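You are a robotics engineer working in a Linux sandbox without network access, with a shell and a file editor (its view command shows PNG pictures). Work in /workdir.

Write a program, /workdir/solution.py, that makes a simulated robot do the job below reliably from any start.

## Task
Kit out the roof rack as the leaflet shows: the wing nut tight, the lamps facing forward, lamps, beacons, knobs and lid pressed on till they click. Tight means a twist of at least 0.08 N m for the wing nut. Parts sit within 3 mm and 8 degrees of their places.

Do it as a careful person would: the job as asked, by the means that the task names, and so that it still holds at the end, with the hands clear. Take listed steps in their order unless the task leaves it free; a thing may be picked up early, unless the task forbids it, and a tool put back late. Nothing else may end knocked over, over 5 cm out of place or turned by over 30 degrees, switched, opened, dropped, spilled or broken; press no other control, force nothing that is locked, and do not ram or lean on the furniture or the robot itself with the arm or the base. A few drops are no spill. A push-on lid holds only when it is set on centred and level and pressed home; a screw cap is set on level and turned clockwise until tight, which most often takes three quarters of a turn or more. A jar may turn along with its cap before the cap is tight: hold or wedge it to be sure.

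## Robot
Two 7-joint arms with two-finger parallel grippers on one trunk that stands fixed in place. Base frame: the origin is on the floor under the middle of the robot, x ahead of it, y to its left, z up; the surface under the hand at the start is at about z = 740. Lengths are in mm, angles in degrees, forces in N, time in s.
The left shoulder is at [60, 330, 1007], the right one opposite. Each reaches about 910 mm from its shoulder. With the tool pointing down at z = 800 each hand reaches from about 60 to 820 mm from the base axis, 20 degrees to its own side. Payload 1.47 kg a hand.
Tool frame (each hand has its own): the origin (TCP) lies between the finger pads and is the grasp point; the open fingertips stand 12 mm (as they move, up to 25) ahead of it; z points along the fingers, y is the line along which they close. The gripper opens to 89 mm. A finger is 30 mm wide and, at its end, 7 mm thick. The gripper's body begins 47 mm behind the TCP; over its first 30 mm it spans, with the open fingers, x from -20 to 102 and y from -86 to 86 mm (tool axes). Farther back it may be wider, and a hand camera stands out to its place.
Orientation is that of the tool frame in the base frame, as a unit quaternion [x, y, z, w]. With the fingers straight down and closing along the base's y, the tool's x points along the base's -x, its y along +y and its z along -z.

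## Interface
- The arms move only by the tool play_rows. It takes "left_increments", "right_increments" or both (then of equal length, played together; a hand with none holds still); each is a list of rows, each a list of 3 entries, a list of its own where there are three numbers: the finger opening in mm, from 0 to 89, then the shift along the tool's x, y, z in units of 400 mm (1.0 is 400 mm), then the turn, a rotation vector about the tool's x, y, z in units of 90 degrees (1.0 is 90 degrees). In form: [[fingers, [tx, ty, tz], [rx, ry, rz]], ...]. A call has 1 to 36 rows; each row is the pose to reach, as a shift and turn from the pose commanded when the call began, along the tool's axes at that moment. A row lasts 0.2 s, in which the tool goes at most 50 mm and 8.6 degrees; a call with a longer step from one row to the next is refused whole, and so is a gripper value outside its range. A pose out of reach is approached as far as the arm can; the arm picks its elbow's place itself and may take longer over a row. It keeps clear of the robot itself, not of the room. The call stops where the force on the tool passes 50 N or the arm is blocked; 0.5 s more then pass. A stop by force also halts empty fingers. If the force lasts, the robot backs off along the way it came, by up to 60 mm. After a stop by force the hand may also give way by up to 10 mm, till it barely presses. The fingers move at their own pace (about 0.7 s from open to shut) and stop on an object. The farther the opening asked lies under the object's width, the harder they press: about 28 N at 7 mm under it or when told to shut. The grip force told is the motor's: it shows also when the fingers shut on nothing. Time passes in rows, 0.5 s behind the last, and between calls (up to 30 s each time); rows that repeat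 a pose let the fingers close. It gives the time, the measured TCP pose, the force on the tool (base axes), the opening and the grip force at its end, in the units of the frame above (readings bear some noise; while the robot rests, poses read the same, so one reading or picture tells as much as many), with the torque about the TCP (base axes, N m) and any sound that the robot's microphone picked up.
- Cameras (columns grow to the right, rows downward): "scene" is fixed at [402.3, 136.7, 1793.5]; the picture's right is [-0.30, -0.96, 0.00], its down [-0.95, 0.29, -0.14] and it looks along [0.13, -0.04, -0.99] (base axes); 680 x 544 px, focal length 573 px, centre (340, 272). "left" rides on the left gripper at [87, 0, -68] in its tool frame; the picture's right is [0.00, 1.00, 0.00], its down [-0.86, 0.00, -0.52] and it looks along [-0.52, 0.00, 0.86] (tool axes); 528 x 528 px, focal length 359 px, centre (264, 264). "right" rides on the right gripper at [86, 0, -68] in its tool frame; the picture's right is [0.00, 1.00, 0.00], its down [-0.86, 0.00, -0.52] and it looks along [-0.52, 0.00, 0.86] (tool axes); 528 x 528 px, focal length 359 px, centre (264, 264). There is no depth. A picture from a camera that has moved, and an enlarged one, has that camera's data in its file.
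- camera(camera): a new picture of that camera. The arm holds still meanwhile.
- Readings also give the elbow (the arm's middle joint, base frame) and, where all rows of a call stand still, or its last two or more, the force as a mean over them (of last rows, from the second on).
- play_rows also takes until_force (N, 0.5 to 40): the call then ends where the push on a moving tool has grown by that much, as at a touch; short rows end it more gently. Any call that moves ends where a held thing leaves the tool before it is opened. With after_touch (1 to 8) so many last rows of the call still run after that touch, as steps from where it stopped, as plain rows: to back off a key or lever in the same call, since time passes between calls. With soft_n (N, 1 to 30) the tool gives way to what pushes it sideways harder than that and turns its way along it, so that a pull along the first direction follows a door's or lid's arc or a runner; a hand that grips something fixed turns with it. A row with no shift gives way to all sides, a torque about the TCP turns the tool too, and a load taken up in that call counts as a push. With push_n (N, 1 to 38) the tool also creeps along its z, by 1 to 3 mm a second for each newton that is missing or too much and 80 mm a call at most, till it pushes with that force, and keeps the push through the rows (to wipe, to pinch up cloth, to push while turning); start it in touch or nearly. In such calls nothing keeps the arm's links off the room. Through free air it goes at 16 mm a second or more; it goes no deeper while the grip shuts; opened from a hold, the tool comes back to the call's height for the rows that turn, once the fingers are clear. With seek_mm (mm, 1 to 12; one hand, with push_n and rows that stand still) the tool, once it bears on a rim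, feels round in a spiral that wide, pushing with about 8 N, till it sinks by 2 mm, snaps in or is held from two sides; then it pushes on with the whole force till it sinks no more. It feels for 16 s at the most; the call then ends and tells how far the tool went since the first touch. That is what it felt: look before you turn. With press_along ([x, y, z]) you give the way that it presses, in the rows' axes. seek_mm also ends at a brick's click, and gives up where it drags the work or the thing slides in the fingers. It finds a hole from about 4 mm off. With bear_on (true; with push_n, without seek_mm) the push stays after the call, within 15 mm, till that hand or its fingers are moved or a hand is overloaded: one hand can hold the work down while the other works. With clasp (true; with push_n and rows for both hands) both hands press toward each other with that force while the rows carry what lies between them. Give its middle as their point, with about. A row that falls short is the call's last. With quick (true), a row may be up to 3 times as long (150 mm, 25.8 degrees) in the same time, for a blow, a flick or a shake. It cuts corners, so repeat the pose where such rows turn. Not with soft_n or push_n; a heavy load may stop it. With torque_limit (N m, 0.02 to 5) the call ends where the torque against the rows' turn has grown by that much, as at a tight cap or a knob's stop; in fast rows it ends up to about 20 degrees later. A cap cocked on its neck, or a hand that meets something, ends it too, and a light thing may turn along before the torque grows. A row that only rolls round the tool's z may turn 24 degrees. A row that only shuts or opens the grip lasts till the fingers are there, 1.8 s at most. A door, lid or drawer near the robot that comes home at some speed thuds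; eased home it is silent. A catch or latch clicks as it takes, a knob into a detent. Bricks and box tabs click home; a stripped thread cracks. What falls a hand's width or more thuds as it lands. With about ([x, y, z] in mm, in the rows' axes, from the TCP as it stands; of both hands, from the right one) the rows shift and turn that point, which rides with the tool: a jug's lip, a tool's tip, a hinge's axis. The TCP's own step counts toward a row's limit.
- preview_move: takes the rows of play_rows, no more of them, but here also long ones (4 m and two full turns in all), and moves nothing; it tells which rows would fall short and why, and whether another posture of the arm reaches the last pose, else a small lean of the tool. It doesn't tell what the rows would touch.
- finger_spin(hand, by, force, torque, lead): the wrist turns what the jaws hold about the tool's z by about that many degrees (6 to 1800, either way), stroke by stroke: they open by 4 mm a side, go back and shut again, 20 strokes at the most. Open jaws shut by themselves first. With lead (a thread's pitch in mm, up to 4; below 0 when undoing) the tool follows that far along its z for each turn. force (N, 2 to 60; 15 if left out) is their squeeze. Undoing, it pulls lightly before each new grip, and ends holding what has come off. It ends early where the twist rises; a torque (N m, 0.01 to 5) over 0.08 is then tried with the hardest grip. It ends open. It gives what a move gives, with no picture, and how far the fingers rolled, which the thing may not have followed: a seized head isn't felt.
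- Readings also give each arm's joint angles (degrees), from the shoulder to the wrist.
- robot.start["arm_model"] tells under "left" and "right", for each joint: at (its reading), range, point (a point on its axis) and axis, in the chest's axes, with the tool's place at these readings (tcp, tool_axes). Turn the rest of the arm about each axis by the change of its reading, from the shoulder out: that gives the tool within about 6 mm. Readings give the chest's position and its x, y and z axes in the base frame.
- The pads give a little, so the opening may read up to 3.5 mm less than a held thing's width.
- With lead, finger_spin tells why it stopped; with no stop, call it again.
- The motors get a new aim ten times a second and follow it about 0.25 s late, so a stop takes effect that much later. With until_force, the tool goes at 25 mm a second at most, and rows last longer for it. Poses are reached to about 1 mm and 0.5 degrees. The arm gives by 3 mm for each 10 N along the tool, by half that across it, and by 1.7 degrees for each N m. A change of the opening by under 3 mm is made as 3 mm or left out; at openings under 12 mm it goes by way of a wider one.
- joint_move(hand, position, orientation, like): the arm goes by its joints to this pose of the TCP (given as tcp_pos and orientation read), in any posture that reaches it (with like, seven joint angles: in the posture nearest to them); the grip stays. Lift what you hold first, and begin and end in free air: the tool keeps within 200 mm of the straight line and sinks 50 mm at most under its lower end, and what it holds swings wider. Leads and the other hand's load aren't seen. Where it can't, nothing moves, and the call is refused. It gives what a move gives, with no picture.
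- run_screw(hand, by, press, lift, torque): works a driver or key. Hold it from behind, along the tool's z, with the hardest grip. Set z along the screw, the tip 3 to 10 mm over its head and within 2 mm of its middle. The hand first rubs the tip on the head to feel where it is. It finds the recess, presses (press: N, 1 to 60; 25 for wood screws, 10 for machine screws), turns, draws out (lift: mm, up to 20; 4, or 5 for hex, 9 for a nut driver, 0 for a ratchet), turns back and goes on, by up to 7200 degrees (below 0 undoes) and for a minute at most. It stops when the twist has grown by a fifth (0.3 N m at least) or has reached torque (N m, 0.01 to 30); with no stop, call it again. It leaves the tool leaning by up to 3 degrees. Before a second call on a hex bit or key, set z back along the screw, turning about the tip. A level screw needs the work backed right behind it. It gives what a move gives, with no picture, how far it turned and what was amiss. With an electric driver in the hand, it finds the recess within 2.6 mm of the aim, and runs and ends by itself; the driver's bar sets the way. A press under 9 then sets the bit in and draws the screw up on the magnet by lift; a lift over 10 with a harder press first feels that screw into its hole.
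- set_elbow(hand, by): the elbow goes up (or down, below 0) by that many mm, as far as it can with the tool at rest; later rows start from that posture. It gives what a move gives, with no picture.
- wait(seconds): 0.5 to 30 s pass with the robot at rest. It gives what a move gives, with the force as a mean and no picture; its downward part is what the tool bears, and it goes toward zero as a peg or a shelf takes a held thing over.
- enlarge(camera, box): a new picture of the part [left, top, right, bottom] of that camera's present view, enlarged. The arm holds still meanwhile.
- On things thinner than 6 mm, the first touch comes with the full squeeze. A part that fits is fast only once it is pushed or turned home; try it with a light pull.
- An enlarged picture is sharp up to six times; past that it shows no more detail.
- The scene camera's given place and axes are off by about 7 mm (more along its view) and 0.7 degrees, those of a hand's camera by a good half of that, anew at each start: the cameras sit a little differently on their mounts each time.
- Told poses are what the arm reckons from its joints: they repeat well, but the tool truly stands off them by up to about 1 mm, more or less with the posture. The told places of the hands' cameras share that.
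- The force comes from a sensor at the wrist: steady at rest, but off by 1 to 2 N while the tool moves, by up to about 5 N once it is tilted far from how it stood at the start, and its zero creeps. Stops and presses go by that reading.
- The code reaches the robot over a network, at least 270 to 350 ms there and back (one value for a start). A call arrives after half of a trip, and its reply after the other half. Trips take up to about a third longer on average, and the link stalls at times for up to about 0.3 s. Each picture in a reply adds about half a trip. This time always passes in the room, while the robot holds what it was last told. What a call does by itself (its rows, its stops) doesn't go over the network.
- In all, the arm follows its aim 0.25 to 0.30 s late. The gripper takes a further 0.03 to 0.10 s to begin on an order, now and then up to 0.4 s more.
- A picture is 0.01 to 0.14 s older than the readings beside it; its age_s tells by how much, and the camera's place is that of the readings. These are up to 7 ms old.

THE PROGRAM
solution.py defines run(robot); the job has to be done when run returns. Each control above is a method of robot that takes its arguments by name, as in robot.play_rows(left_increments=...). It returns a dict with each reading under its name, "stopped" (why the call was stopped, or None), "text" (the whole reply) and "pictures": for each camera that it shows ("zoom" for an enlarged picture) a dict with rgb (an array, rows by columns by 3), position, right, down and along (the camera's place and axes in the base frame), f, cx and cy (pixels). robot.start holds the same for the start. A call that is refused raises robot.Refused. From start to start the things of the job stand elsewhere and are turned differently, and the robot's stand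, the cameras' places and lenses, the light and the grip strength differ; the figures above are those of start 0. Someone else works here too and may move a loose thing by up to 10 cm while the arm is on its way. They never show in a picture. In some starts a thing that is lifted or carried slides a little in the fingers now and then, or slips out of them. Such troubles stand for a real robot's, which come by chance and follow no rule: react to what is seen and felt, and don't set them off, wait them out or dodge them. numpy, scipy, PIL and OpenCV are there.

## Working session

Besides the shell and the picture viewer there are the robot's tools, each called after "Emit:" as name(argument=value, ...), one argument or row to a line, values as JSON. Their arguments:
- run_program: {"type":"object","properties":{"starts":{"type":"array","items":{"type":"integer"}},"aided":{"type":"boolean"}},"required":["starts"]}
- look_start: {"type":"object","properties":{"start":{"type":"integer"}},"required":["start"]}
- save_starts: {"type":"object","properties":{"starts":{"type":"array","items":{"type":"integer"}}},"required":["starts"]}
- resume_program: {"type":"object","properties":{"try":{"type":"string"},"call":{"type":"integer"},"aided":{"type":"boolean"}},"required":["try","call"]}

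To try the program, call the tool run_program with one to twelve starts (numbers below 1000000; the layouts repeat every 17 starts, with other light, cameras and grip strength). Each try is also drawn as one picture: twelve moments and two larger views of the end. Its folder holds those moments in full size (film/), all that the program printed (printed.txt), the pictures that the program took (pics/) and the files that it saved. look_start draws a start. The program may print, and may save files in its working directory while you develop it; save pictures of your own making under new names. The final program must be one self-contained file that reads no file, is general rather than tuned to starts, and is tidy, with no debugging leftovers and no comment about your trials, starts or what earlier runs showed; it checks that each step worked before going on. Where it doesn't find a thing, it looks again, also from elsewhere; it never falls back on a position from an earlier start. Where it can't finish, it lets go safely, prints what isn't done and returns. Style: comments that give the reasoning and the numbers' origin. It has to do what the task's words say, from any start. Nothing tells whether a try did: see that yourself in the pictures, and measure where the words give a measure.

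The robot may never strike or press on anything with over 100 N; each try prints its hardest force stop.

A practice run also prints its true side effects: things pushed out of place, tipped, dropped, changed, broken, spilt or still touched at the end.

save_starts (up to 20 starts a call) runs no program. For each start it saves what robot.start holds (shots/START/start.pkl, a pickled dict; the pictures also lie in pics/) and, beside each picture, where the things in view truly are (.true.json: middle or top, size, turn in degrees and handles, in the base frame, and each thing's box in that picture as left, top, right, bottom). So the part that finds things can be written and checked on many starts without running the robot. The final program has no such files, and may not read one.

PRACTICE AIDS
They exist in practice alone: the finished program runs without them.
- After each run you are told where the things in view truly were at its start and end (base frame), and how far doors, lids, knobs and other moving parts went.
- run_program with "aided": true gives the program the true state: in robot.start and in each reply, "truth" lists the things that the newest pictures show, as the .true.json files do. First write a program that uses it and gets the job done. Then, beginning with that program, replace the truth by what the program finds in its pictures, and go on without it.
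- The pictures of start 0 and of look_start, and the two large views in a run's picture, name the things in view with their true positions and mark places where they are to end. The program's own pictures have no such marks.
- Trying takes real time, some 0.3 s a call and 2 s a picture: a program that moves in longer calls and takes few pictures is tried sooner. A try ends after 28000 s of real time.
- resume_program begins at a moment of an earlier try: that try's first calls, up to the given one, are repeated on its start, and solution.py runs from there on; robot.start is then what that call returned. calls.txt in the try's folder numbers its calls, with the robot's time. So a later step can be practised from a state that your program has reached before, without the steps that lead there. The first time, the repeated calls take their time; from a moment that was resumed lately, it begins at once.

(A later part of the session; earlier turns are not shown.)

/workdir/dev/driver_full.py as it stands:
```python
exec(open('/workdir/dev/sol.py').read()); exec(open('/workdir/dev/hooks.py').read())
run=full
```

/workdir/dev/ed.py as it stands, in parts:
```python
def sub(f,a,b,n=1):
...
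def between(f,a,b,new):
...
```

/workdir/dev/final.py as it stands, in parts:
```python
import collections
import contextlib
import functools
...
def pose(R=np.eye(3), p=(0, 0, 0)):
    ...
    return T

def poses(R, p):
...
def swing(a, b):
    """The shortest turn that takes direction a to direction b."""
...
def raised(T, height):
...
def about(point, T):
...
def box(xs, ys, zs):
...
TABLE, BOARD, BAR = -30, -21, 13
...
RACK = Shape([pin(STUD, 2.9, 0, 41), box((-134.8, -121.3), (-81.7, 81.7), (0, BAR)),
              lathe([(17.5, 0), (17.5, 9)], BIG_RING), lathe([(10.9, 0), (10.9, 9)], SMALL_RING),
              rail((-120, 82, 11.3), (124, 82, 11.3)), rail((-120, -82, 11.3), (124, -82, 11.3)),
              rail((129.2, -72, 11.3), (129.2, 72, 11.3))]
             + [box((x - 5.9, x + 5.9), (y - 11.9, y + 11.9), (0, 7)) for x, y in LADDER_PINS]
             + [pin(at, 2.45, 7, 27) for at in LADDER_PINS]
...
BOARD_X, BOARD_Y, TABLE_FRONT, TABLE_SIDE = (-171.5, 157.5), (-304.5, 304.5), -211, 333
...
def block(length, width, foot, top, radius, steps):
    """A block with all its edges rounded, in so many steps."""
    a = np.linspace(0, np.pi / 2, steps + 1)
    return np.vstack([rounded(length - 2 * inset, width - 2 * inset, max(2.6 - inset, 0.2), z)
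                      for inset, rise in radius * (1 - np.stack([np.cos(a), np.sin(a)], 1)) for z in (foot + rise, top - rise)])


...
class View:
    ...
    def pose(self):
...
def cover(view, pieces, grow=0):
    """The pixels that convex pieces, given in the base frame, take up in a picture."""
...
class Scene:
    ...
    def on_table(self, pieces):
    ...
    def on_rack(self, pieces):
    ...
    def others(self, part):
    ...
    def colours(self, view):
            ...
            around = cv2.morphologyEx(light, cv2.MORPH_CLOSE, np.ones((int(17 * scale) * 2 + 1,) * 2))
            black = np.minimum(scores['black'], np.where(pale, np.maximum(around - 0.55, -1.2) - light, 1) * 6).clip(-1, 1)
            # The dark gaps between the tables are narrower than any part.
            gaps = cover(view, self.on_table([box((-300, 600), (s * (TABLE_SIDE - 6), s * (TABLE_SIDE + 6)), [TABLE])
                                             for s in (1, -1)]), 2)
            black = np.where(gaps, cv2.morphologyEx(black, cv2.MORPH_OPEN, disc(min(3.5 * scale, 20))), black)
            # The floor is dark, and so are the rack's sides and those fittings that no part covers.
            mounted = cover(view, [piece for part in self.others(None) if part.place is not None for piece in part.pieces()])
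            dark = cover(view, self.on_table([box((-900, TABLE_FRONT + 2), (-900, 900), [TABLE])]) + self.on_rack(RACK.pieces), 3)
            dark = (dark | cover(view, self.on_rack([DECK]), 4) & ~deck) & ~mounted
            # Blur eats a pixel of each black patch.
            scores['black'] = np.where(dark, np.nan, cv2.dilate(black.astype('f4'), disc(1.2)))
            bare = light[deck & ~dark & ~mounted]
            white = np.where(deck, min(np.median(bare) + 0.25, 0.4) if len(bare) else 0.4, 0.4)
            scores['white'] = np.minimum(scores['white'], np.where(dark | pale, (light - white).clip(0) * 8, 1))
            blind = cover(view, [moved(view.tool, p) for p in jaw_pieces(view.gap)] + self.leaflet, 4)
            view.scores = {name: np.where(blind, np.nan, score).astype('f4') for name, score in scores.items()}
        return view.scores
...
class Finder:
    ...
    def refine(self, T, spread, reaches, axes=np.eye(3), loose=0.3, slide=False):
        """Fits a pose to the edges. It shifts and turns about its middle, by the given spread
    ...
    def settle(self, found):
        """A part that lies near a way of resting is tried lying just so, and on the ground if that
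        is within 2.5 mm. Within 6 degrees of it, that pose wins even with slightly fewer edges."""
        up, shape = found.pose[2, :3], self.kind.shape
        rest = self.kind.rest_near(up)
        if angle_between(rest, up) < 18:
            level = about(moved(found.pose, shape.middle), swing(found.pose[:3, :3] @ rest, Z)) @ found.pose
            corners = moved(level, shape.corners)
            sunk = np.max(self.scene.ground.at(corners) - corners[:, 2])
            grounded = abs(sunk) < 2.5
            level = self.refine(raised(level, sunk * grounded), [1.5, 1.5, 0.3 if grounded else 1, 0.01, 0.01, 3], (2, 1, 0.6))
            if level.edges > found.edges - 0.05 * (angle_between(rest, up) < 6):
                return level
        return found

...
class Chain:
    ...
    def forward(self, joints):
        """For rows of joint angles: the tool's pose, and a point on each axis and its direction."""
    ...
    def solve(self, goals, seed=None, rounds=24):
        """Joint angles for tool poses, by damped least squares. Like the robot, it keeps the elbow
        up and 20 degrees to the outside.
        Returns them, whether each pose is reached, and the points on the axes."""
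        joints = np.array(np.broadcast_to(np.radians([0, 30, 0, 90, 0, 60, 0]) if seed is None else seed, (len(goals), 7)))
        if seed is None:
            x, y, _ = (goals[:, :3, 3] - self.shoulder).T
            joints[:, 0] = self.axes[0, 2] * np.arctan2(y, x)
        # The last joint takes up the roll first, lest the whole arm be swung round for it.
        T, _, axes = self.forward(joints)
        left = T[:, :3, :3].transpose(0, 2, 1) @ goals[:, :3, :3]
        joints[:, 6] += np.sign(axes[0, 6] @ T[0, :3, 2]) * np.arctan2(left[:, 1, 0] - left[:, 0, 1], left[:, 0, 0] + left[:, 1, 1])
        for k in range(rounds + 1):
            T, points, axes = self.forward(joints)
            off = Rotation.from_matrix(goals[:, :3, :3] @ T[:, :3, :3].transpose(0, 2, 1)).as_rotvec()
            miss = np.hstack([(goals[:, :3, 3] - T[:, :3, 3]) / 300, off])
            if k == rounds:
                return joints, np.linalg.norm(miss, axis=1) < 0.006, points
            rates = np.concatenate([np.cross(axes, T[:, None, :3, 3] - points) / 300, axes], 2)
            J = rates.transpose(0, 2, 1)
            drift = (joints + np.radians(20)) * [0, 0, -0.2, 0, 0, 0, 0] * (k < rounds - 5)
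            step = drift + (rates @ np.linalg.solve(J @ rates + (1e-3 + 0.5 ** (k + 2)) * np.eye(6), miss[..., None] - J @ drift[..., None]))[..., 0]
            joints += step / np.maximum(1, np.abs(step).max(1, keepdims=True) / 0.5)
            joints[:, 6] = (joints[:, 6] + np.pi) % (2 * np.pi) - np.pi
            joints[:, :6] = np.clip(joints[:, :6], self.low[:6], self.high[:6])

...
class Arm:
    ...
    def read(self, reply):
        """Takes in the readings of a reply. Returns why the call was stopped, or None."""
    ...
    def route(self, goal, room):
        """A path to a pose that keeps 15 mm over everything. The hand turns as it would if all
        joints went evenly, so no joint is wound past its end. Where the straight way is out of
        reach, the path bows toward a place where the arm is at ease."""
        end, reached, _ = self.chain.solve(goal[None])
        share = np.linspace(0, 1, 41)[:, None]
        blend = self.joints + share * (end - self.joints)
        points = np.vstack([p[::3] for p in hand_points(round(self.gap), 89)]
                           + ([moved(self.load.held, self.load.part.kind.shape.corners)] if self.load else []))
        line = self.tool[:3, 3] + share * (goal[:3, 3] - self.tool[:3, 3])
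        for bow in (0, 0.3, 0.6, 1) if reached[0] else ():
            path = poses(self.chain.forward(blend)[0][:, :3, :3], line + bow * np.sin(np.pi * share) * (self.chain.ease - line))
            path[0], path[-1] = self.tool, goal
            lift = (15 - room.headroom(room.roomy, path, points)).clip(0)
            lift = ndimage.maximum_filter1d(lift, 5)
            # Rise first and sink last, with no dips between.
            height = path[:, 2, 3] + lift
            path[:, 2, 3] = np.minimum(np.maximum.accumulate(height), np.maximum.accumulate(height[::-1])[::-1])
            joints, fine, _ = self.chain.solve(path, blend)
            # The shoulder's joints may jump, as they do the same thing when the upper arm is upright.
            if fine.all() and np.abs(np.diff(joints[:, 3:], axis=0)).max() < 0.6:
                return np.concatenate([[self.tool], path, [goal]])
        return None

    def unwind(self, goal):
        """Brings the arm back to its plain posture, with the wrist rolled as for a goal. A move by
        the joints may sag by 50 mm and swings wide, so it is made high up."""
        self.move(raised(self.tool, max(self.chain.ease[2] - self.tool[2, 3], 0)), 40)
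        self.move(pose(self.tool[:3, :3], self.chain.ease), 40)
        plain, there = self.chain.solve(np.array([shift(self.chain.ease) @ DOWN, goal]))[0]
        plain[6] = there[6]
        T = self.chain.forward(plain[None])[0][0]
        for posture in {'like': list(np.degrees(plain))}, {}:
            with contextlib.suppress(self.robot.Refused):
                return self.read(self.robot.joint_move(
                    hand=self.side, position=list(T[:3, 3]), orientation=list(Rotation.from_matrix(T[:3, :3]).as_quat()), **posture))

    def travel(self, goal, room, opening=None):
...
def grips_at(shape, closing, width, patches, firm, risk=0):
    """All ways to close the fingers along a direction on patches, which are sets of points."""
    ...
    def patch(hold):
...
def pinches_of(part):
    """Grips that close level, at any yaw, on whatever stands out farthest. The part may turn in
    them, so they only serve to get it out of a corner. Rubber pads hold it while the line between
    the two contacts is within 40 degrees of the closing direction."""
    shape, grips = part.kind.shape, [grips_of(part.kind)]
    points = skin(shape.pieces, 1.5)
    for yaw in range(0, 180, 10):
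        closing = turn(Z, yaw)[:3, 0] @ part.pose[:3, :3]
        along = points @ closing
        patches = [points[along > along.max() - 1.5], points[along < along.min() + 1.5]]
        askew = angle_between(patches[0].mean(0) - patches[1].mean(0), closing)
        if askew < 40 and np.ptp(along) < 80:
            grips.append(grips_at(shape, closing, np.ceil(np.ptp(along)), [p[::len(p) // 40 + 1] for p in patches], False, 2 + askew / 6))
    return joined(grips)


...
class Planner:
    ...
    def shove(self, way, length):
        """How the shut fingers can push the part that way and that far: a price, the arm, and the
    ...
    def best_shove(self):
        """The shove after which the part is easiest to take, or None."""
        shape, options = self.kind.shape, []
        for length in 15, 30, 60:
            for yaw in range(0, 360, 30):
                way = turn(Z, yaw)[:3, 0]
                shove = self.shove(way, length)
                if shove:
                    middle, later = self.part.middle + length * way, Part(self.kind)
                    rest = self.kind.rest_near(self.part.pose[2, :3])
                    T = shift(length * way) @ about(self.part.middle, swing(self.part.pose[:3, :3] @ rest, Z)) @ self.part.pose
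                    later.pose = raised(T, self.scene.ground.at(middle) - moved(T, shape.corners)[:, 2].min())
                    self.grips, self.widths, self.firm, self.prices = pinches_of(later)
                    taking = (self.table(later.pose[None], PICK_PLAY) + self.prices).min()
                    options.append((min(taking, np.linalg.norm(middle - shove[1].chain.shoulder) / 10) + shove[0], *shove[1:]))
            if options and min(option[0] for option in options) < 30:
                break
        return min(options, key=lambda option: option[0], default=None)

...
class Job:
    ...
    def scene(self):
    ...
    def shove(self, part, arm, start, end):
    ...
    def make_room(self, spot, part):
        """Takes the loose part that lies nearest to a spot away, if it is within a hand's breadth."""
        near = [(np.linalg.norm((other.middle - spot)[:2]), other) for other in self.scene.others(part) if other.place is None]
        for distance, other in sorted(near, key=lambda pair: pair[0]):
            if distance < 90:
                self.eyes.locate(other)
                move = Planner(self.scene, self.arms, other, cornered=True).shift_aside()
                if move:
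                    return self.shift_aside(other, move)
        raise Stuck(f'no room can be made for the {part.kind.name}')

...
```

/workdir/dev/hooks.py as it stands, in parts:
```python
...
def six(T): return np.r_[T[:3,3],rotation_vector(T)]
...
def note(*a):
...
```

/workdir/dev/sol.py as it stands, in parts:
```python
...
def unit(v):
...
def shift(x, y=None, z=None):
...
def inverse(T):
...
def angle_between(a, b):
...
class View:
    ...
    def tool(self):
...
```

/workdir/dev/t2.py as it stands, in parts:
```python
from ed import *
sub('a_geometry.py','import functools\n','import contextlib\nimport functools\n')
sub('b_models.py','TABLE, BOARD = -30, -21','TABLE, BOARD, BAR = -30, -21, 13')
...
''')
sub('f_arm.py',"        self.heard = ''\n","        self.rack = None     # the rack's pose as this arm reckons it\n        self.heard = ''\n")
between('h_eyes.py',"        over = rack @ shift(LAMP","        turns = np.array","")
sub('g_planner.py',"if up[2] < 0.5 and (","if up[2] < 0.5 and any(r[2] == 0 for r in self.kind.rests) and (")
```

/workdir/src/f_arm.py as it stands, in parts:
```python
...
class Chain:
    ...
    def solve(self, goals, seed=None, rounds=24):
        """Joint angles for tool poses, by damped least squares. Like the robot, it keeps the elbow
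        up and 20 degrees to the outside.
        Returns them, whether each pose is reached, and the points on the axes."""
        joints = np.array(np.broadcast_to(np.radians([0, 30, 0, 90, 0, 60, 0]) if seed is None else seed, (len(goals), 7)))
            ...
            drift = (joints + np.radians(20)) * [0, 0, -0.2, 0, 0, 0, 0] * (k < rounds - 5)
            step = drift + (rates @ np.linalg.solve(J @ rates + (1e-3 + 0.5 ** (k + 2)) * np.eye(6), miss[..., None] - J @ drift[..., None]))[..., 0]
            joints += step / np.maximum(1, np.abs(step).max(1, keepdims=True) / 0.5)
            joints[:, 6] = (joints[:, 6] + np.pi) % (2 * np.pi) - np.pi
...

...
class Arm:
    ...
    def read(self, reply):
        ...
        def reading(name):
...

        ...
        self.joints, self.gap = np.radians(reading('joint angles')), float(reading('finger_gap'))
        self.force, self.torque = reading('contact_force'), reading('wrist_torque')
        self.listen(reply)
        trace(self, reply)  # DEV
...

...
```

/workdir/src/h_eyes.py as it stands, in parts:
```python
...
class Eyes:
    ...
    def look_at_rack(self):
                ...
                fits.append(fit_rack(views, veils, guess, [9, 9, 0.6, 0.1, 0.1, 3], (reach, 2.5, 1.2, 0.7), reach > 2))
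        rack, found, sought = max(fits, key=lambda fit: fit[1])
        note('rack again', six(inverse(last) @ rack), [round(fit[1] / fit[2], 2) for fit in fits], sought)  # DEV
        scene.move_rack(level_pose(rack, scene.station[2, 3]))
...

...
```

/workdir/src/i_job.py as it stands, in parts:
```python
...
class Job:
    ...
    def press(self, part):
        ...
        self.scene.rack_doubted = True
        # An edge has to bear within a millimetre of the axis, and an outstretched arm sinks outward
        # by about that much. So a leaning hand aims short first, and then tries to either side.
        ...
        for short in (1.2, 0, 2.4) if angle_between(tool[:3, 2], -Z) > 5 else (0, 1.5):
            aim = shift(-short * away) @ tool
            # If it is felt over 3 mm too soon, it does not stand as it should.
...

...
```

```bash
cd /workdir; cat > /tmp/e.py <<'EOF'
import sys; sys.path.insert(0,'/workdir/dev')
from ed import *
between('i_job.py','        # An edge has to bear','            aim = shift(-short','''        # A loaded arm shoves outward with 1 to 2 N, which would cock the part. A leaning hand makes
        # up for that by bearing 4 mm short of the axis. If all stays silent, it tries to either side.
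        away = unit((tool[:3, 3] - arm.chain.shoulder) * [1, 1, 0])
        for short in np.array([0, 2, -2]) + 4 * (angle_between(tool[:3, 2], -Z) > 1):
''')
sub('h_eyes.py','''        rack, found, sought = max(fits, key=lambda fit: fit[1])
        note('rack again', six(inverse(last) @ rack), [round(fit[1] / fit[2], 2) for fit in fits], sought)  # DEV''',
'''        rack = max(fits, key=lambda fit: fit[1])[0]
        note('rack again', six(inverse(last) @ rack), [round(fit[1] / fit[2], 2) for fit in fits])  # DEV''')
sub('f_arm.py','''        self.force, self.torque = reading('contact_force'), reading('wrist_torque')
''','''        self.torque = reading('wrist_torque')
        self.force = reading('contact_force')  # DEV
''')
sub('f_arm.py','''            step = drift + (rates @ np.linalg.solve(J @ rates + (1e-3 + 0.5 ** (k + 2)) * np.eye(6), miss[..., None] - J @ drift[..., None]))[..., 0]
''','''            damped = J @ rates + (1e-3 + 0.5 ** (k + 2)) * np.eye(6)
            step = drift + (rates @ np.linalg.solve(damped, miss[..., None] - J @ drift[..., None]))[..., 0]
''')
EOF
python /tmp/e.py; ./build.sh; awk 'length>125 {print FILENAME": "FNR": "length}' src/*.py | wc -l; awk 'length>125 && !/# DEV/ {print FILENAME": "FNR": "length}' src/*.py; cp dev/driver_full.py solution.py
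```

```text
11
src/b_models.py: 137: 128
src/d_scene.py: 227: 130
src/e_finder.py: 165: 127
src/f_arm.py: 56: 132
src/f_arm.py: 264: 128
src/f_arm.py: 288: 133
src/g_planner.py: 59: 138
src/g_planner.py: 188: 127
src/g_planner.py: 192: 127
src/i_job.py: 269: 127
```

Emit:
run_program(
  starts=[140,127,128,129],
  aided=true,
)

```text
start 140: the program ran to its end; ended at 2403 s after 1067 calls; force stops 0; side effects: none; picture: runs/035_start140/film.png
truly, at the start (base frame, mm): model jerry can middle [500.0, -205.0, 772.0], turned -153.0 degrees; model jerry can middle [853.0, -76.0, 757.0], turned 157.0 degrees; model jerry can middle [731.0, -147.0, 772.0], turned 77.0 degrees; model cooler middle [482.0, 39.0, 760.0], turned 156.0 degrees; model gas bottle middle [693.0, -304.0, 772.0], turned -166.0 degrees; model fire extinguisher middle [877.0, -287.0, 763.0], turned 62.0 degrees; spare wheel middle [767.0, 284.0, 762.0], turned 16.0 degrees; sand ladder middle [597.0, 245.0, 762.0], turned -90.0 degrees; sand ladder middle [597.0, 183.0, 762.0], turned -90.0 degrees; cooler lid middle [595.0, -272.0, 755.0], turned -157.0 degrees; wing nut middle [829.0, 192.0, 749.0], turned -86.0 degrees; ladder knob middle [525.0, 293.0, 746.0], turned -65.0 degrees; ladder knob middle [744.0, 90.0, 755.0], turned 109.0 degrees; beacon middle [850.0, 19.0, 748.0], turned -100.0 degrees; beacon middle [509.0, -154.0, 757.0], turned -54.0 degrees; spot lamp middle [622.0, -364.0, 748.0], turned 123.0 degrees
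truly, at the end (base frame, mm): model jerry can middle [578.0, 20.0, 792.0], turned -89.0 degrees; model jerry can middle [577.0, -30.0, 792.0], turned -90.0 degrees; model jerry can middle [578.0, -80.0, 792.0], turned -90.0 degrees; model cooler middle [631.0, 12.0, 782.0], turned 90.0 degrees; model gas bottle middle [632.0, -48.0, 792.0], turned -170.0 degrees; model fire extinguisher middle [632.0, -88.0, 792.0], turned -90.0 degrees; spare wheel middle [722.0, -2.0, 784.0], turned -88.0 degrees; sand ladder middle [717.0, -81.0, 786.0], turned -90.0 degrees; sand ladder middle [718.0, -82.0, 780.0], turned -90.0 degrees; cooler lid middle [631.0, 12.0, 797.0], turned -90.0 degrees; wing nut middle [722.0, -2.0, 807.0], turned -179.0 degrees; ladder knob middle [753.0, -81.0, 796.0], turned -127.0 degrees; ladder knob middle [681.0, -82.0, 796.0], turned 101.0 degrees; beacon middle [782.0, -97.0, 794.0], turned 179.0 degrees; beacon middle [782.0, 39.0, 794.0], turned 71.0 degrees; spot lamp middle [536.0, -49.0, 799.0], turned -89.0 degrees
The rack is kitted out.

start 127: the program ran to its end; ended at 2316 s after 1052 calls; force stops 0; side effects: none; picture: runs/035_start127/film.png
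truly, at the start (base frame, mm): model jerry can middle [764.0, -279.0, 772.0], turned 149.0 degrees; model jerry can middle [539.0, -307.0, 763.0], turned 158.0 degrees; model jerry can middle [765.0, -176.0, 772.0], turned 160.0 degrees; model cooler middle [623.0, -173.0, 762.0], turned -123.0 degrees; model gas bottle middle [567.0, -254.0, 772.0], turned 159.0 degrees; model fire extinguisher middle [686.0, -203.0, 772.0], turned 35.0 degrees; spare wheel middle [684.0, 344.0, 761.0], turned -37.0 degrees; sand ladder middle [547.0, 295.0, 762.0], turned -90.0 degrees; sand ladder middle [547.0, 233.0, 762.0], turned -90.0 degrees; cooler lid middle [776.0, -116.0, 754.0], turned -109.0 degrees; wing nut middle [738.0, 142.0, 755.0], turned 11.0 degrees; ladder knob middle [807.0, 95.0, 746.0], turned 62.0 degrees; ladder knob middle [690.0, -92.0, 755.0], turned 155.0 degrees; beacon middle [568.0, -87.0, 757.0], turned 177.0 degrees; beacon middle [416.0, -52.0, 748.0], turned 136.0 degrees; spot lamp middle [451.0, -147.0, 757.0], turned 167.0 degrees
truly, at the end (base frame, mm): model jerry can middle [528.0, 71.0, 792.0], turned -90.0 degrees; model jerry can middle [529.0, 21.0, 792.0], turned -90.0 degrees; model jerry can middle [528.0, -30.0, 792.0], turned -90.0 degrees; model cooler middle [582.0, 63.0, 782.0], turned -90.0 degrees; model gas bottle middle [582.0, 2.0, 792.0], turned 126.0 degrees; model fire extinguisher middle [582.0, -37.0, 792.0], turned -90.0 degrees; spare wheel middle [672.0, 47.0, 784.0], turned 110.0 degrees; sand ladder middle [668.0, -31.0, 780.0], turned -90.0 degrees; sand ladder middle [667.0, -31.0, 786.0], turned -90.0 degrees; cooler lid middle [582.0, 63.0, 797.0], turned -90.0 degrees; wing nut middle [672.0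, 47.0, 807.0], turned 0.0 degrees; ladder knob middle [631.0, -32.0, 796.0], turned 5.0 degrees; ladder knob middle [703.0, -32.0, 796.0], turned 167.0 degrees; beacon middle [732.0, 88.0, 794.0], turned -3.0 degrees; beacon middle [732.0, -48.0, 794.0], turned 68.0 degrees; spot lamp middle [486.0, 1.0, 799.0], turned -90.0 degrees
Trouble with the sand ladder: the sand ladder slipped out of the fingers.
Trouble with the blue can: the blue can slipped out of the fingers.
The rack is kitted out.

start 128: the program ran to its end; ended at 1963 s after 922 calls; force stops 0; side effects: none; picture: runs/035_start128/film.png
truly, at the start (base frame, mm): model jerry can middle [743.0, 48.0, 767.0], turned -26.0 degrees; model jerry can middle [543.0, -169.0, 772.0], turned 93.0 degrees; model jerry can middle [575.0, -361.0, 763.0], turned -22.0 degrees; model cooler middle [604.0, -211.0, 762.0], turned 52.0 degrees; model gas bottle middle [627.0, -284.0, 772.0], turned 109.0 degrees; model fire extinguisher middle [741.0, -235.0, 763.0], turned -173.0 degrees; spare wheel middle [676.0, 269.0, 764.0], turned -174.0 degrees; sand ladder middle [497.0, 245.0, 762.0], turned -90.0 degrees; sand ladder middle [497.0, 183.0, 762.0], turned -90.0 degrees; cooler lid middle [701.0, -305.0, 755.0], turned 163.0 degrees; wing nut middle [578.0, 160.0, 755.0], turned -97.0 degrees; ladder knob middle [511.0, 77.0, 755.0], turned -54.0 degrees; ladder knob middle [417.0, 101.0, 755.0], turned 85.0 degrees; beacon middle [633.0, 143.0, 757.0], turned 3.0 degrees; beacon middle [367.0, 45.0, 748.0], turned 101.0 degrees; spot lamp middle [395.0, -141.0, 757.0], turned -81.0 degrees
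truly, at the end (base frame, mm): model jerry can middle [479.0, 20.0, 792.0], turned -91.0 degrees; model jerry can middle [477.0, -30.0, 792.0], turned -90.0 degrees; model jerry can middle [476.0, -80.0, 792.0], turned -91.0 degrees; model cooler middle [532.0, 11.0, 782.0], turned 89.0 degrees; model gas bottle middle [531.0, -48.0, 792.0], turned 69.0 degrees; model fire extinguisher middle [530.0, -89.0, 792.0], turned -91.0 degrees; spare wheel middle [622.0, -5.0, 784.0], turned 49.0 degrees; sand ladder middle [615.0, -84.0, 786.0], turned -90.0 degrees; sand ladder middle [615.0, -84.0, 780.0], turned -90.0 degrees; cooler lid middle [532.0, 11.0, 798.0], turned 89.0 degrees; wing nut middle [622.0, -5.0, 807.0], turned 179.0 degrees; ladder knob middle [580.0, -83.0, 796.0], turned 69.0 degrees; ladder knob middle [652.0, -84.0, 796.0], turned 22.0 degrees; beacon middle [682.0, 35.0, 794.0], turned 142.0 degrees; beacon middle [680.0, -101.0, 794.0], turned -102.0 degrees; spot lamp middle [435.0, -48.0, 799.0], turned -90.0 degrees
The rack is kitted out.

start 129: the program ran to its end; ended at 2233 s after 997 calls; force stops 0; side effects: none; picture: runs/035_start129/film.png
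truly, at the start (base frame, mm): model jerry can middle [701.0, -313.0, 772.0], turned 91.0 degrees; model jerry can middle [393.0, -213.0, 772.0], turned 11.0 degrees; model jerry can middle [516.0, -249.0, 772.0], turned 139.0 degrees; model cooler middle [463.0, -361.0, 758.0], turned -75.0 degrees; model gas bottle middle [756.0, -212.0, 754.0], turned 93.0 degrees; model fire extinguisher middle [644.0, -139.0, 772.0], turned -71.0 degrees; spare wheel middle [629.0, 205.0, 764.0], turned 154.0 degrees; sand ladder middle [497.0, 245.0, 762.0], turned -90.0 degrees; sand ladder middle [497.0, 183.0, 762.0], turned -90.0 degrees; cooler lid middle [593.0, -318.0, 755.0], turned -102.0 degrees; wing nut middle [799.0, 261.0, 746.0], turned -176.0 degrees; ladder knob middle [507.0, -140.0, 755.0], turned -27.0 degrees; ladder knob middle [597.0, 293.0, 746.0], turned -102.0 degrees; beacon middle [373.0, 89.0, 748.0], turned -138.0 degrees; beacon middle [407.0, 127.0, 757.0], turned -70.0 degrees; spot lamp middle [372.0, -150.0, 748.0], turned 123.0 degrees
truly, at the end (base frame, mm): model jerry can middle [478.0, 20.0, 792.0], turned -90.0 degrees; model jerry can middle [478.0, -30.0, 792.0], turned -90.0 degrees; model jerry can middle [477.0, -79.0, 792.0], turned -90.0 degrees; model cooler middle [531.0, 12.0, 782.0], turned 90.0 degrees; model gas bottle middle [532.0, -47.0, 792.0], turned -41.0 degrees; model fire extinguisher middle [532.0, -88.0, 792.0], turned -90.0 degrees; spare wheel middle [621.0, -2.0, 784.0], turned -144.0 degrees; sand ladder middle [616.0, -81.0, 780.0], turned -90.0 degrees; sand ladder middle [617.0, -81.0, 786.0], turned 90.0 degrees; cooler lid middle [531.0, 12.0, 797.0], turned -90.0 degrees; wing nut middle [622.0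, -3.0, 807.0], turned 0.0 degrees; ladder knob middle [653.0, -82.0, 796.0], turned -40.0 degrees; ladder knob middle [581.0, -82.0, 796.0], turned 11.0 degrees; beacon middle [682.0, -98.0, 794.0], turned -3.0 degrees; beacon middle [682.0, 38.0, 794.0], turned 31.0 degrees; spot lamp middle [436.0, -87.0, 799.0], turned -90.0 degrees
The rack is kitted out.
```

```bash
cd /workdir; python dev/summ.py 035; grep -h "pressed" runs/035*/log.txt | awk '$NF>1 || $5!=0 || $4!="True"' | cut -c1-120
```

```text
035_start127 pre:<#71 UNWIND [157.4> 0whe:M(-1) 1nut:mM(5)T0.2 2lad:M(0) 3lad:M<#326 the sand ladder slipped out of the finge> 4kno:M(2)P 5kno:M<#390 UNWIND [ 168.2>(6)(1)P 6bea:mmM(1)P 7bea:mM(2)P 8coo:M(4)(-1) 9lid:mM(1)P 10ext:M(-1) 11bot:M(6)(-1) 12can:M(-1) 13can:<#717 UNWIND [-99.4>M(0) 14can:M<#758 the blue can slipped out of the fingers>mM(-1) 15lam:mM(6)(1)P 16lam:m48mM(6)(2)P 17lam:mM(5)(2)P 18lam:mM(2)P END19 t2316
035_start128 pre: 0whe:M(-1) 1nut:mM(5)T0.25 2lad:M(19)(4) 3lad:M(1) 4kno:M(2)P 5kno:M(4)P 6bea:mM(6)(2)P 7bea:mM<#441 UNWIND [ 122.1>(5)(6)(5)(5)(-0)C 8coo:M(-1) 9lid:M(1)P 10ext:M(7)(4)(-1)<#553 UNWIND [ 159.4> 11bot:M(-1) 12can:mM(-1) 13can:M(-1) 14can:M(-1)<#689 UNWIND [ 159.1> 15lam:mM(5)(1)P 16lam:mM(2)P 17lam:mM(6)(6)(2)P 18lam:mM(6)(2)P END19 t1962
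035_start129 pre: 0whe:M(-2) 1nut:<#83 cornered><#83 free wing nut>mM(5)T0.19 2lad:M(1) 3lad:M(1)<#288 gone knob [596> 4kno:M(2)P 5kno:M(8)(8)(2)C 6bea:mM(5)(2)P 7bea:mM(3)P 8coo:mM(-1) 9lid:M(0)P 10ext:M(-0) 11bot:mmM(-1) 12can:M<#651 UNWIND [ 136.4>(-0) 13can:M(5)(-1) 14can:M(-1) 15lam:mmM(2)P 16lam:mM(2)P 17lam:mM(6)(2)P 18lam:mmM(2)P END19 t2233
035_start140 pre: 0whe:M(23)(5)(-2)<#74 gone knob [524> 1nut:mM(6)T0.32 2lad:M(0) 3lad:mM(1) 4kno:M(6)(1)P 5kno:M(2)P 6bea:<#380 cornered>m47mM(6)(0)C 7bea:<#451 cornered><#451 free beacon (1>mM(1)P 8coo:mM(-1) 9lid:M(0)P 10ext:mM(-0) 11bot:M(7)(1) 12can:M(-0) 13can:<#708 cornered><#708 free green can>mM(-0) 14can:M(-1) 15lam:mmM(2)P 16lam:mM(2)P 17lam:mmM(2)P 18lam:m51mM(2)P END19 t2403
#367 t805 r1088/96 pressed True 0 [-1.48  1.4  -1.61] 0.0
#408 t892 r1235/105 pressed True 0 [-1.39 -0.83 -0.42] 0.0
#480 t1051 r1534/128 pressed True 0 [-1.4   1.32 -0.5 ] 0.0
#534 t1171 r1779/141 pressed True 4 [-4.55 -2.38 -0.86] 4.0
#616 t1342 r1989/156 pressed True 0 [-0.72 -0.36 -1.01] 0.0
#858 t1888 r2626/224 pressed True 0 [-1.74 -1.3  -1.24] 0.0
#930 t2052 r2819/251 pressed True 0 [-1.13  1.18 -1.61] 0.0
#984 t2167 r2964/263 pressed True 0 [-2.36  2.58 -1.33] 0.0
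#1037 t2275 r3103/276 pressed True 0 [-1.48  1.51 -1.4 ] 0.0
#298 t651 r898/78 pressed True 0 [-0.58 -0.41 -1.28] 0.0
#334 t723 r1001/86 pressed True 0 [-1.24 -0.74 -2.67] 0.0
#399 t859 r1196/103 pressed True 0 [-1.99  1.31 -0.8 ] 0.0
#517 t1098 r1635/131 pressed True 0 [0.6  0.56 0.31] 0.0
#741 t1571 r2317/189 pressed True 0 [-1.61 -1.94 -1.4 ] 0.0
#796 t1689 r2445/202 pressed True 0 [-2.11 -1.86 -1.44] 0.0
#852 t1807 r2580/215 pressed True 0 [-1.8   1.58 -1.5 ] 0.0
#907 t1925 r2711/228 pressed True 0 [-2.58 -1.68 -1.77] 0.0
#318 t719 r985/86 pressed True 0 [-1.31  0.98 -1.22] 0.0
#403 t900 r1244/109 pressed True 0 [-1.82  0.33 -0.16] 0.0
#461 t1034 r1500/122 pressed True 0 [-1.74 -0.73 -1.9 ] 0.0
#541 t1196 r1811/141 pressed True 0 [-2.53 -2.18 -0.26] 0.0
#800 t1786 r2529/227 pressed True 0 [-2.84  1.69 -1.07] 0.0
#853 t1900 r2648/240 pressed True 0 [-3.15  1.74 -0.38] 0.0
#907 t2017 r2780/253 pressed True 0 [-3.01 -2.78 -1.28] 0.0
#981 t2192 r2985/282 pressed True 0 [-2.24  1.18 -1.25] 0.0
#328 t734 r1004/80 pressed True 0 [-2.79 -0.75 -0.93] 0.0
#363 t808 r1101/88 pressed True 4 [-6.22 -2.33 -2.43] 9.0
#508 t1142 r1677/142 pressed True 4 [-5.74 -1.23 -1.99] 14.0
#590 t1314 r1939/161 pressed True 0 [-0.84 -0.1  -0.45] 0.0
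#856 t1918 r2663/272 pressed True 0 [-3.22  1.51 -1.16] 0.0
#909 t2028 r2788/284 pressed True 0 [-1.56 -0.41 -1.34] 0.0
#980 t2190 r2980/312 pressed True 0 [-1.71 -0.91 -1.45] 0.0
#1052 t2360 r3184/340 pressed True 0 [-1.01  1.43 -1.3 ] 0.0
```

View /workdir/runs/035_start128/film.png

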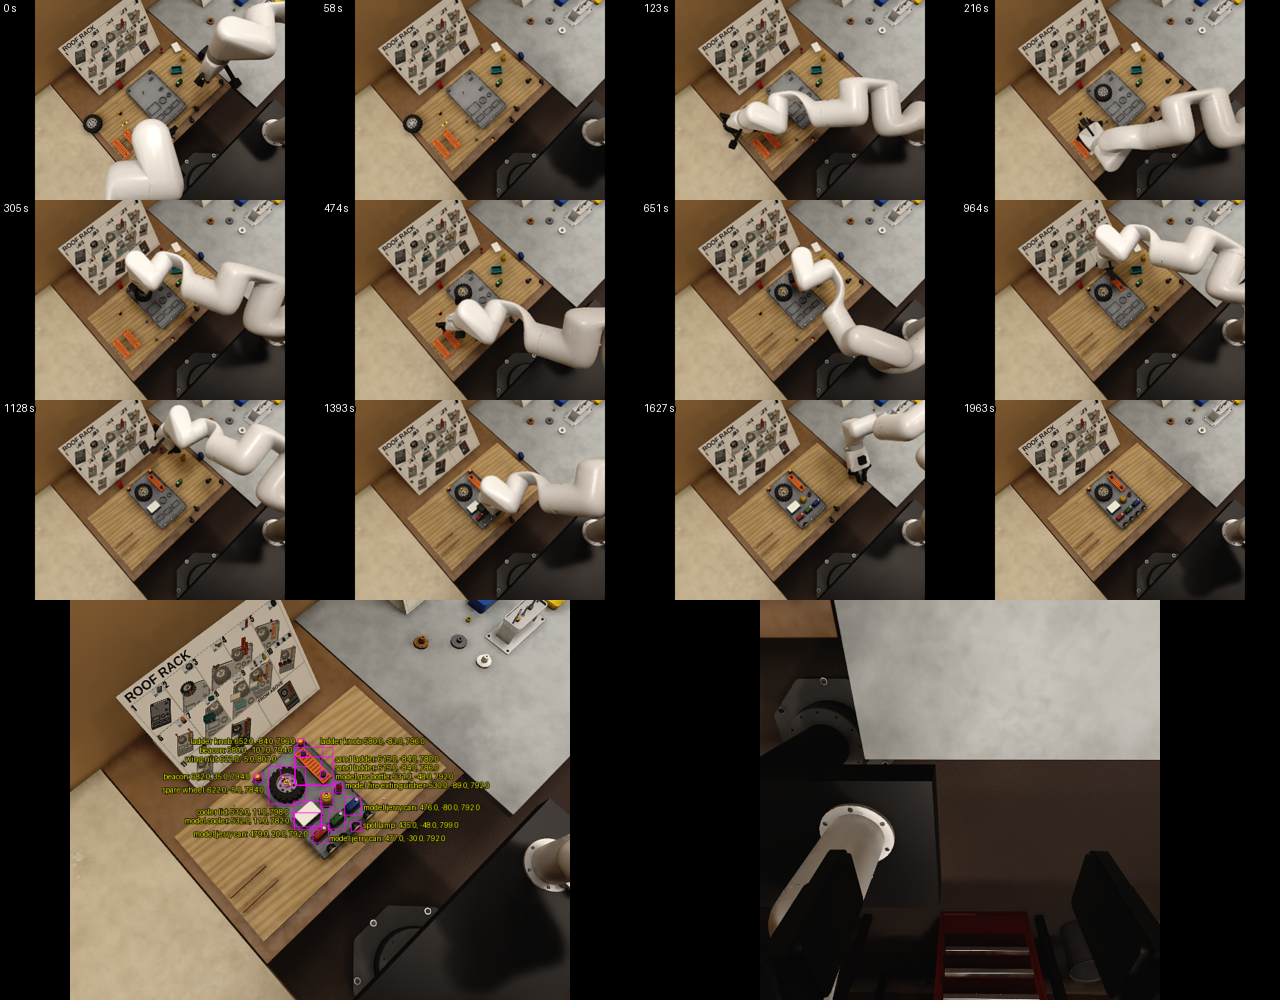

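```bash
cd /workdir; cat > /tmp/e.py <<'EOF'
import sys; sys.path.insert(0,'/workdir/dev')
from ed import *
sub('a_geometry.py','import collections\n','''"""Kits out the model roof rack as the leaflet shows.

The parts fit with under a millimetre of play, and the cameras' told places are off by several.
So each hand first learns where its camera sits, from its own fingers and from the rack. Parts are
found by their colours, and then a model of each is fitted to the edges in two close pictures.

Each step of the leaflet is a loop: look at the part, do what it needs next, and look again. A part
that lies on its side is stood up on the board, one in a corner is got out of it, and one that
stands is carried to the rack and let down by feel. The wing nut is turned till the wrist feels
the twist, and push fits are pressed till they are heard to click. A step counts as done only
when the part is then seen in its place, so whatever slips or is moved is simply taken up again.
"""
import collections
''')
sub('b_models.py','''                      for inset, rise in radius * (1 - np.stack([np.cos(a), np.sin(a)], 1)) for z in (foot + rise, top - rise)])''',
'''                      for inset, rise in radius * (1 - np.stack([np.cos(a), np.sin(a)], 1))
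                      for z in (foot + rise, top - rise)])''')
sub('d_scene.py','''            dark = cover(view, self.on_table([box((-900, TABLE_FRONT + 2), (-900, 900), [TABLE])]) + self.on_rack(RACK.pieces), 3)
''','''            floor = self.on_table([box((-900, TABLE_FRONT + 2), (-900, 900), [TABLE])])
            dark = cover(view, floor + self.on_rack(RACK.pieces), 3)
''')
sub('e_finder.py','''            level = self.refine(raised(level, sunk * grounded), [1.5, 1.5, 0.3 if grounded else 1, 0.01, 0.01, 3], (2, 1, 0.6))
''','''            spread = [1.5, 1.5, 0.3 if grounded else 1, 0.01, 0.01, 3]
            level = self.refine(raised(level, sunk * grounded), spread, (2, 1, 0.6))
''')
sub('f_arm.py','''        joints[:, 6] += np.sign(axes[0, 6] @ T[0, :3, 2]) * np.arctan2(left[:, 1, 0] - left[:, 0, 1], left[:, 0, 0] + left[:, 1, 1])
''','''        roll = np.arctan2(left[:, 1, 0] - left[:, 0, 1], left[:, 0, 0] + left[:, 1, 1])
        joints[:, 6] += np.sign(axes[0, 6] @ T[0, :3, 2]) * roll
''')
sub('f_arm.py','''            path = poses(self.chain.forward(blend)[0][:, :3, :3], line + bow * np.sin(np.pi * share) * (self.chain.ease - line))
''','''            bowed = line + bow * np.sin(np.pi * share) * (self.chain.ease - line)
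            path = poses(self.chain.forward(blend)[0][:, :3, :3], bowed)
''')
sub('f_arm.py','''        for posture in {'like': list(np.degrees(plain))}, {}:
            with contextlib.suppress(self.robot.Refused):
                return self.read(self.robot.joint_move(
                    hand=self.side, position=list(T[:3, 3]), orientation=list(Rotation.from_matrix(T[:3, :3]).as_quat()), **posture))
''','''        target = dict(hand=self.side, position=list(T[:3, 3]), orientation=list(Rotation.from_matrix(T[:3, :3]).as_quat()))
        for posture in {'like': list(np.degrees(plain))}, {}:
            with contextlib.suppress(self.robot.Refused):
                return self.read(self.robot.joint_move(**target, **posture))
        return None
''')
sub('g_planner.py','''            grips.append(grips_at(shape, closing, np.ceil(np.ptp(along)), [p[::len(p) // 40 + 1] for p in patches], False, 2 + askew / 6))
''','''            thinned = [patch[::len(patch) // 40 + 1] for patch in patches]
            grips.append(grips_at(shape, closing, np.ceil(np.ptp(along)), thinned, False, 2 + askew / 6))
''')
sub('g_planner.py','''                    T = shift(length * way) @ about(self.part.middle, swing(self.part.pose[:3, :3] @ rest, Z)) @ self.part.pose
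''','''                    falling_flat = about(self.part.middle, swing(self.part.pose[:3, :3] @ rest, Z))
                    T = shift(length * way) @ falling_flat @ self.part.pose
''')
sub('g_planner.py','''                    options.append((min(taking, np.linalg.norm(middle - shove[1].chain.shoulder) / 10) + shove[0], *shove[1:]))
''','''                    # Where it still cannot be taken, it is at least to come nearer to the arm.
                    price = min(taking, np.linalg.norm(middle - shove[1].chain.shoulder) / 10) + shove[0]
                    options.append((price, *shove[1:]))
''')
sub('i_job.py','''        near = [(np.linalg.norm((other.middle - spot)[:2]), other) for other in self.scene.others(part) if other.place is None]
''','''        near = [(np.linalg.norm((other.middle - spot)[:2]), other)
                for other in self.scene.others(part) if other.place is None]
''')
EOF
python /tmp/e.py; ./build.sh; python -c "import ast;ast.parse(open('dev/final.py').read())"; ls runs/035_start128/pics | tail -6; ls runs/035_start128/film runs/035_start128; tail -8 runs/035_start128/calls.txt | cut -c1-150; du -sh runs; df -h /workdir | tail -1
```

```text
979_zoom.json
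979_zoom.png
981_zoom.json
981_zoom.png
983_zoom.json
983_zoom.png
runs/035_start128:
calls.txt
cp_108.pkl
cp_113.pkl
cp_201.pkl
cp_210.pkl
cp_225.pkl
cp_231.pkl
cp_240.pkl
cp_256.pkl
cp_261.pkl
cp_272.pkl
cp_287.pkl
cp_299.pkl
cp_309.pkl
cp_323.pkl
cp_335.pkl
cp_344.pkl
cp_373.pkl
cp_387.pkl
cp_400.pkl
cp_411.pkl
cp_428.pkl
cp_447.pkl
cp_456.pkl
cp_46.pkl
cp_466.pkl
cp_480.pkl
cp_485.pkl
cp_494.pkl
cp_508.pkl
cp_518.pkl
cp_527.pkl
cp_542.pkl
cp_549.pkl
cp_561.pkl
cp_575.pkl
cp_580.pkl
cp_589.pkl
cp_607.pkl
cp_61.pkl
cp_621.pkl
cp_626.pkl
cp_636.pkl
cp_652.pkl
cp_657.pkl
cp_66.pkl
cp_666.pkl
cp_680.pkl
cp_685.pkl
cp_697.pkl
cp_715.pkl
cp_729.pkl
cp_742.pkl
cp_752.pkl
cp_76.pkl
cp_771.pkl
cp_785.pkl
cp_797.pkl
cp_807.pkl
cp_825.pkl
cp_839.pkl
cp_853.pkl
cp_862.pkl
cp_880.pkl
cp_894.pkl
cp_908.pkl
cp_94.pkl
cp_end.pkl
cp_start.pkl
film
film.png
log.txt
o
pics
printed.txt
solution.py
v

runs/035_start128/film:
00_0s.png
01_58s.png
02_123s.png
03_216s.png
04_305s.png
05_474s.png
06_651s.png
07_964s.png
08_1128s.png
09_1393s.png
10_1627s.png
11_1963s.png
915 1939.5 s enlarge
916 1943.6 s play_rows
917 1943.9 s enlarge
918 1949.3 s play_rows
919 1949.7 s enlarge
920 1955.5 s play_rows
921 1955.8 s enlarge
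922 1962.5 s play_rows
6.4G	runs
/dev/vda        252G  7.9G   74G  10% /
```

```bash
cd /workdir; cat > dev/ends.py <<'EOF'
# the last two pictures of each try, side by side -> view/a.png
import sys,glob,cv2,numpy as np,os
rows=[]
for run in sorted(sum([glob.glob('/workdir/runs/'+a+'*') for a in sys.argv[1:]],[])):
    fs=sorted(glob.glob(run+'/pics/*.png'),key=lambda f:int(os.path.basename(f).split('_')[0]))[-2:]
    ims=[]
    for f in fs:
        im=cv2.imread(f); im=(255*(im/255.)**.65).astype('u1')[60:-60,30:-30]
        cv2.putText(im,os.path.basename(run),(4,18),0,.6,(255,255,0),2); ims.append(im)
    rows.append(np.hstack(ims))
if len(rows)%2: rows.append(0*rows[0])
cv2.imwrite('/workdir/view/a.png',np.vstack([np.hstack(rows[i:i+2]) for i in range(0,len(rows),2)]))
EOF
python dev/ends.py 035; (cat dev/sol.py dev/hooks.py; echo "run=full") > solution.py
```

```text
(no output)
```

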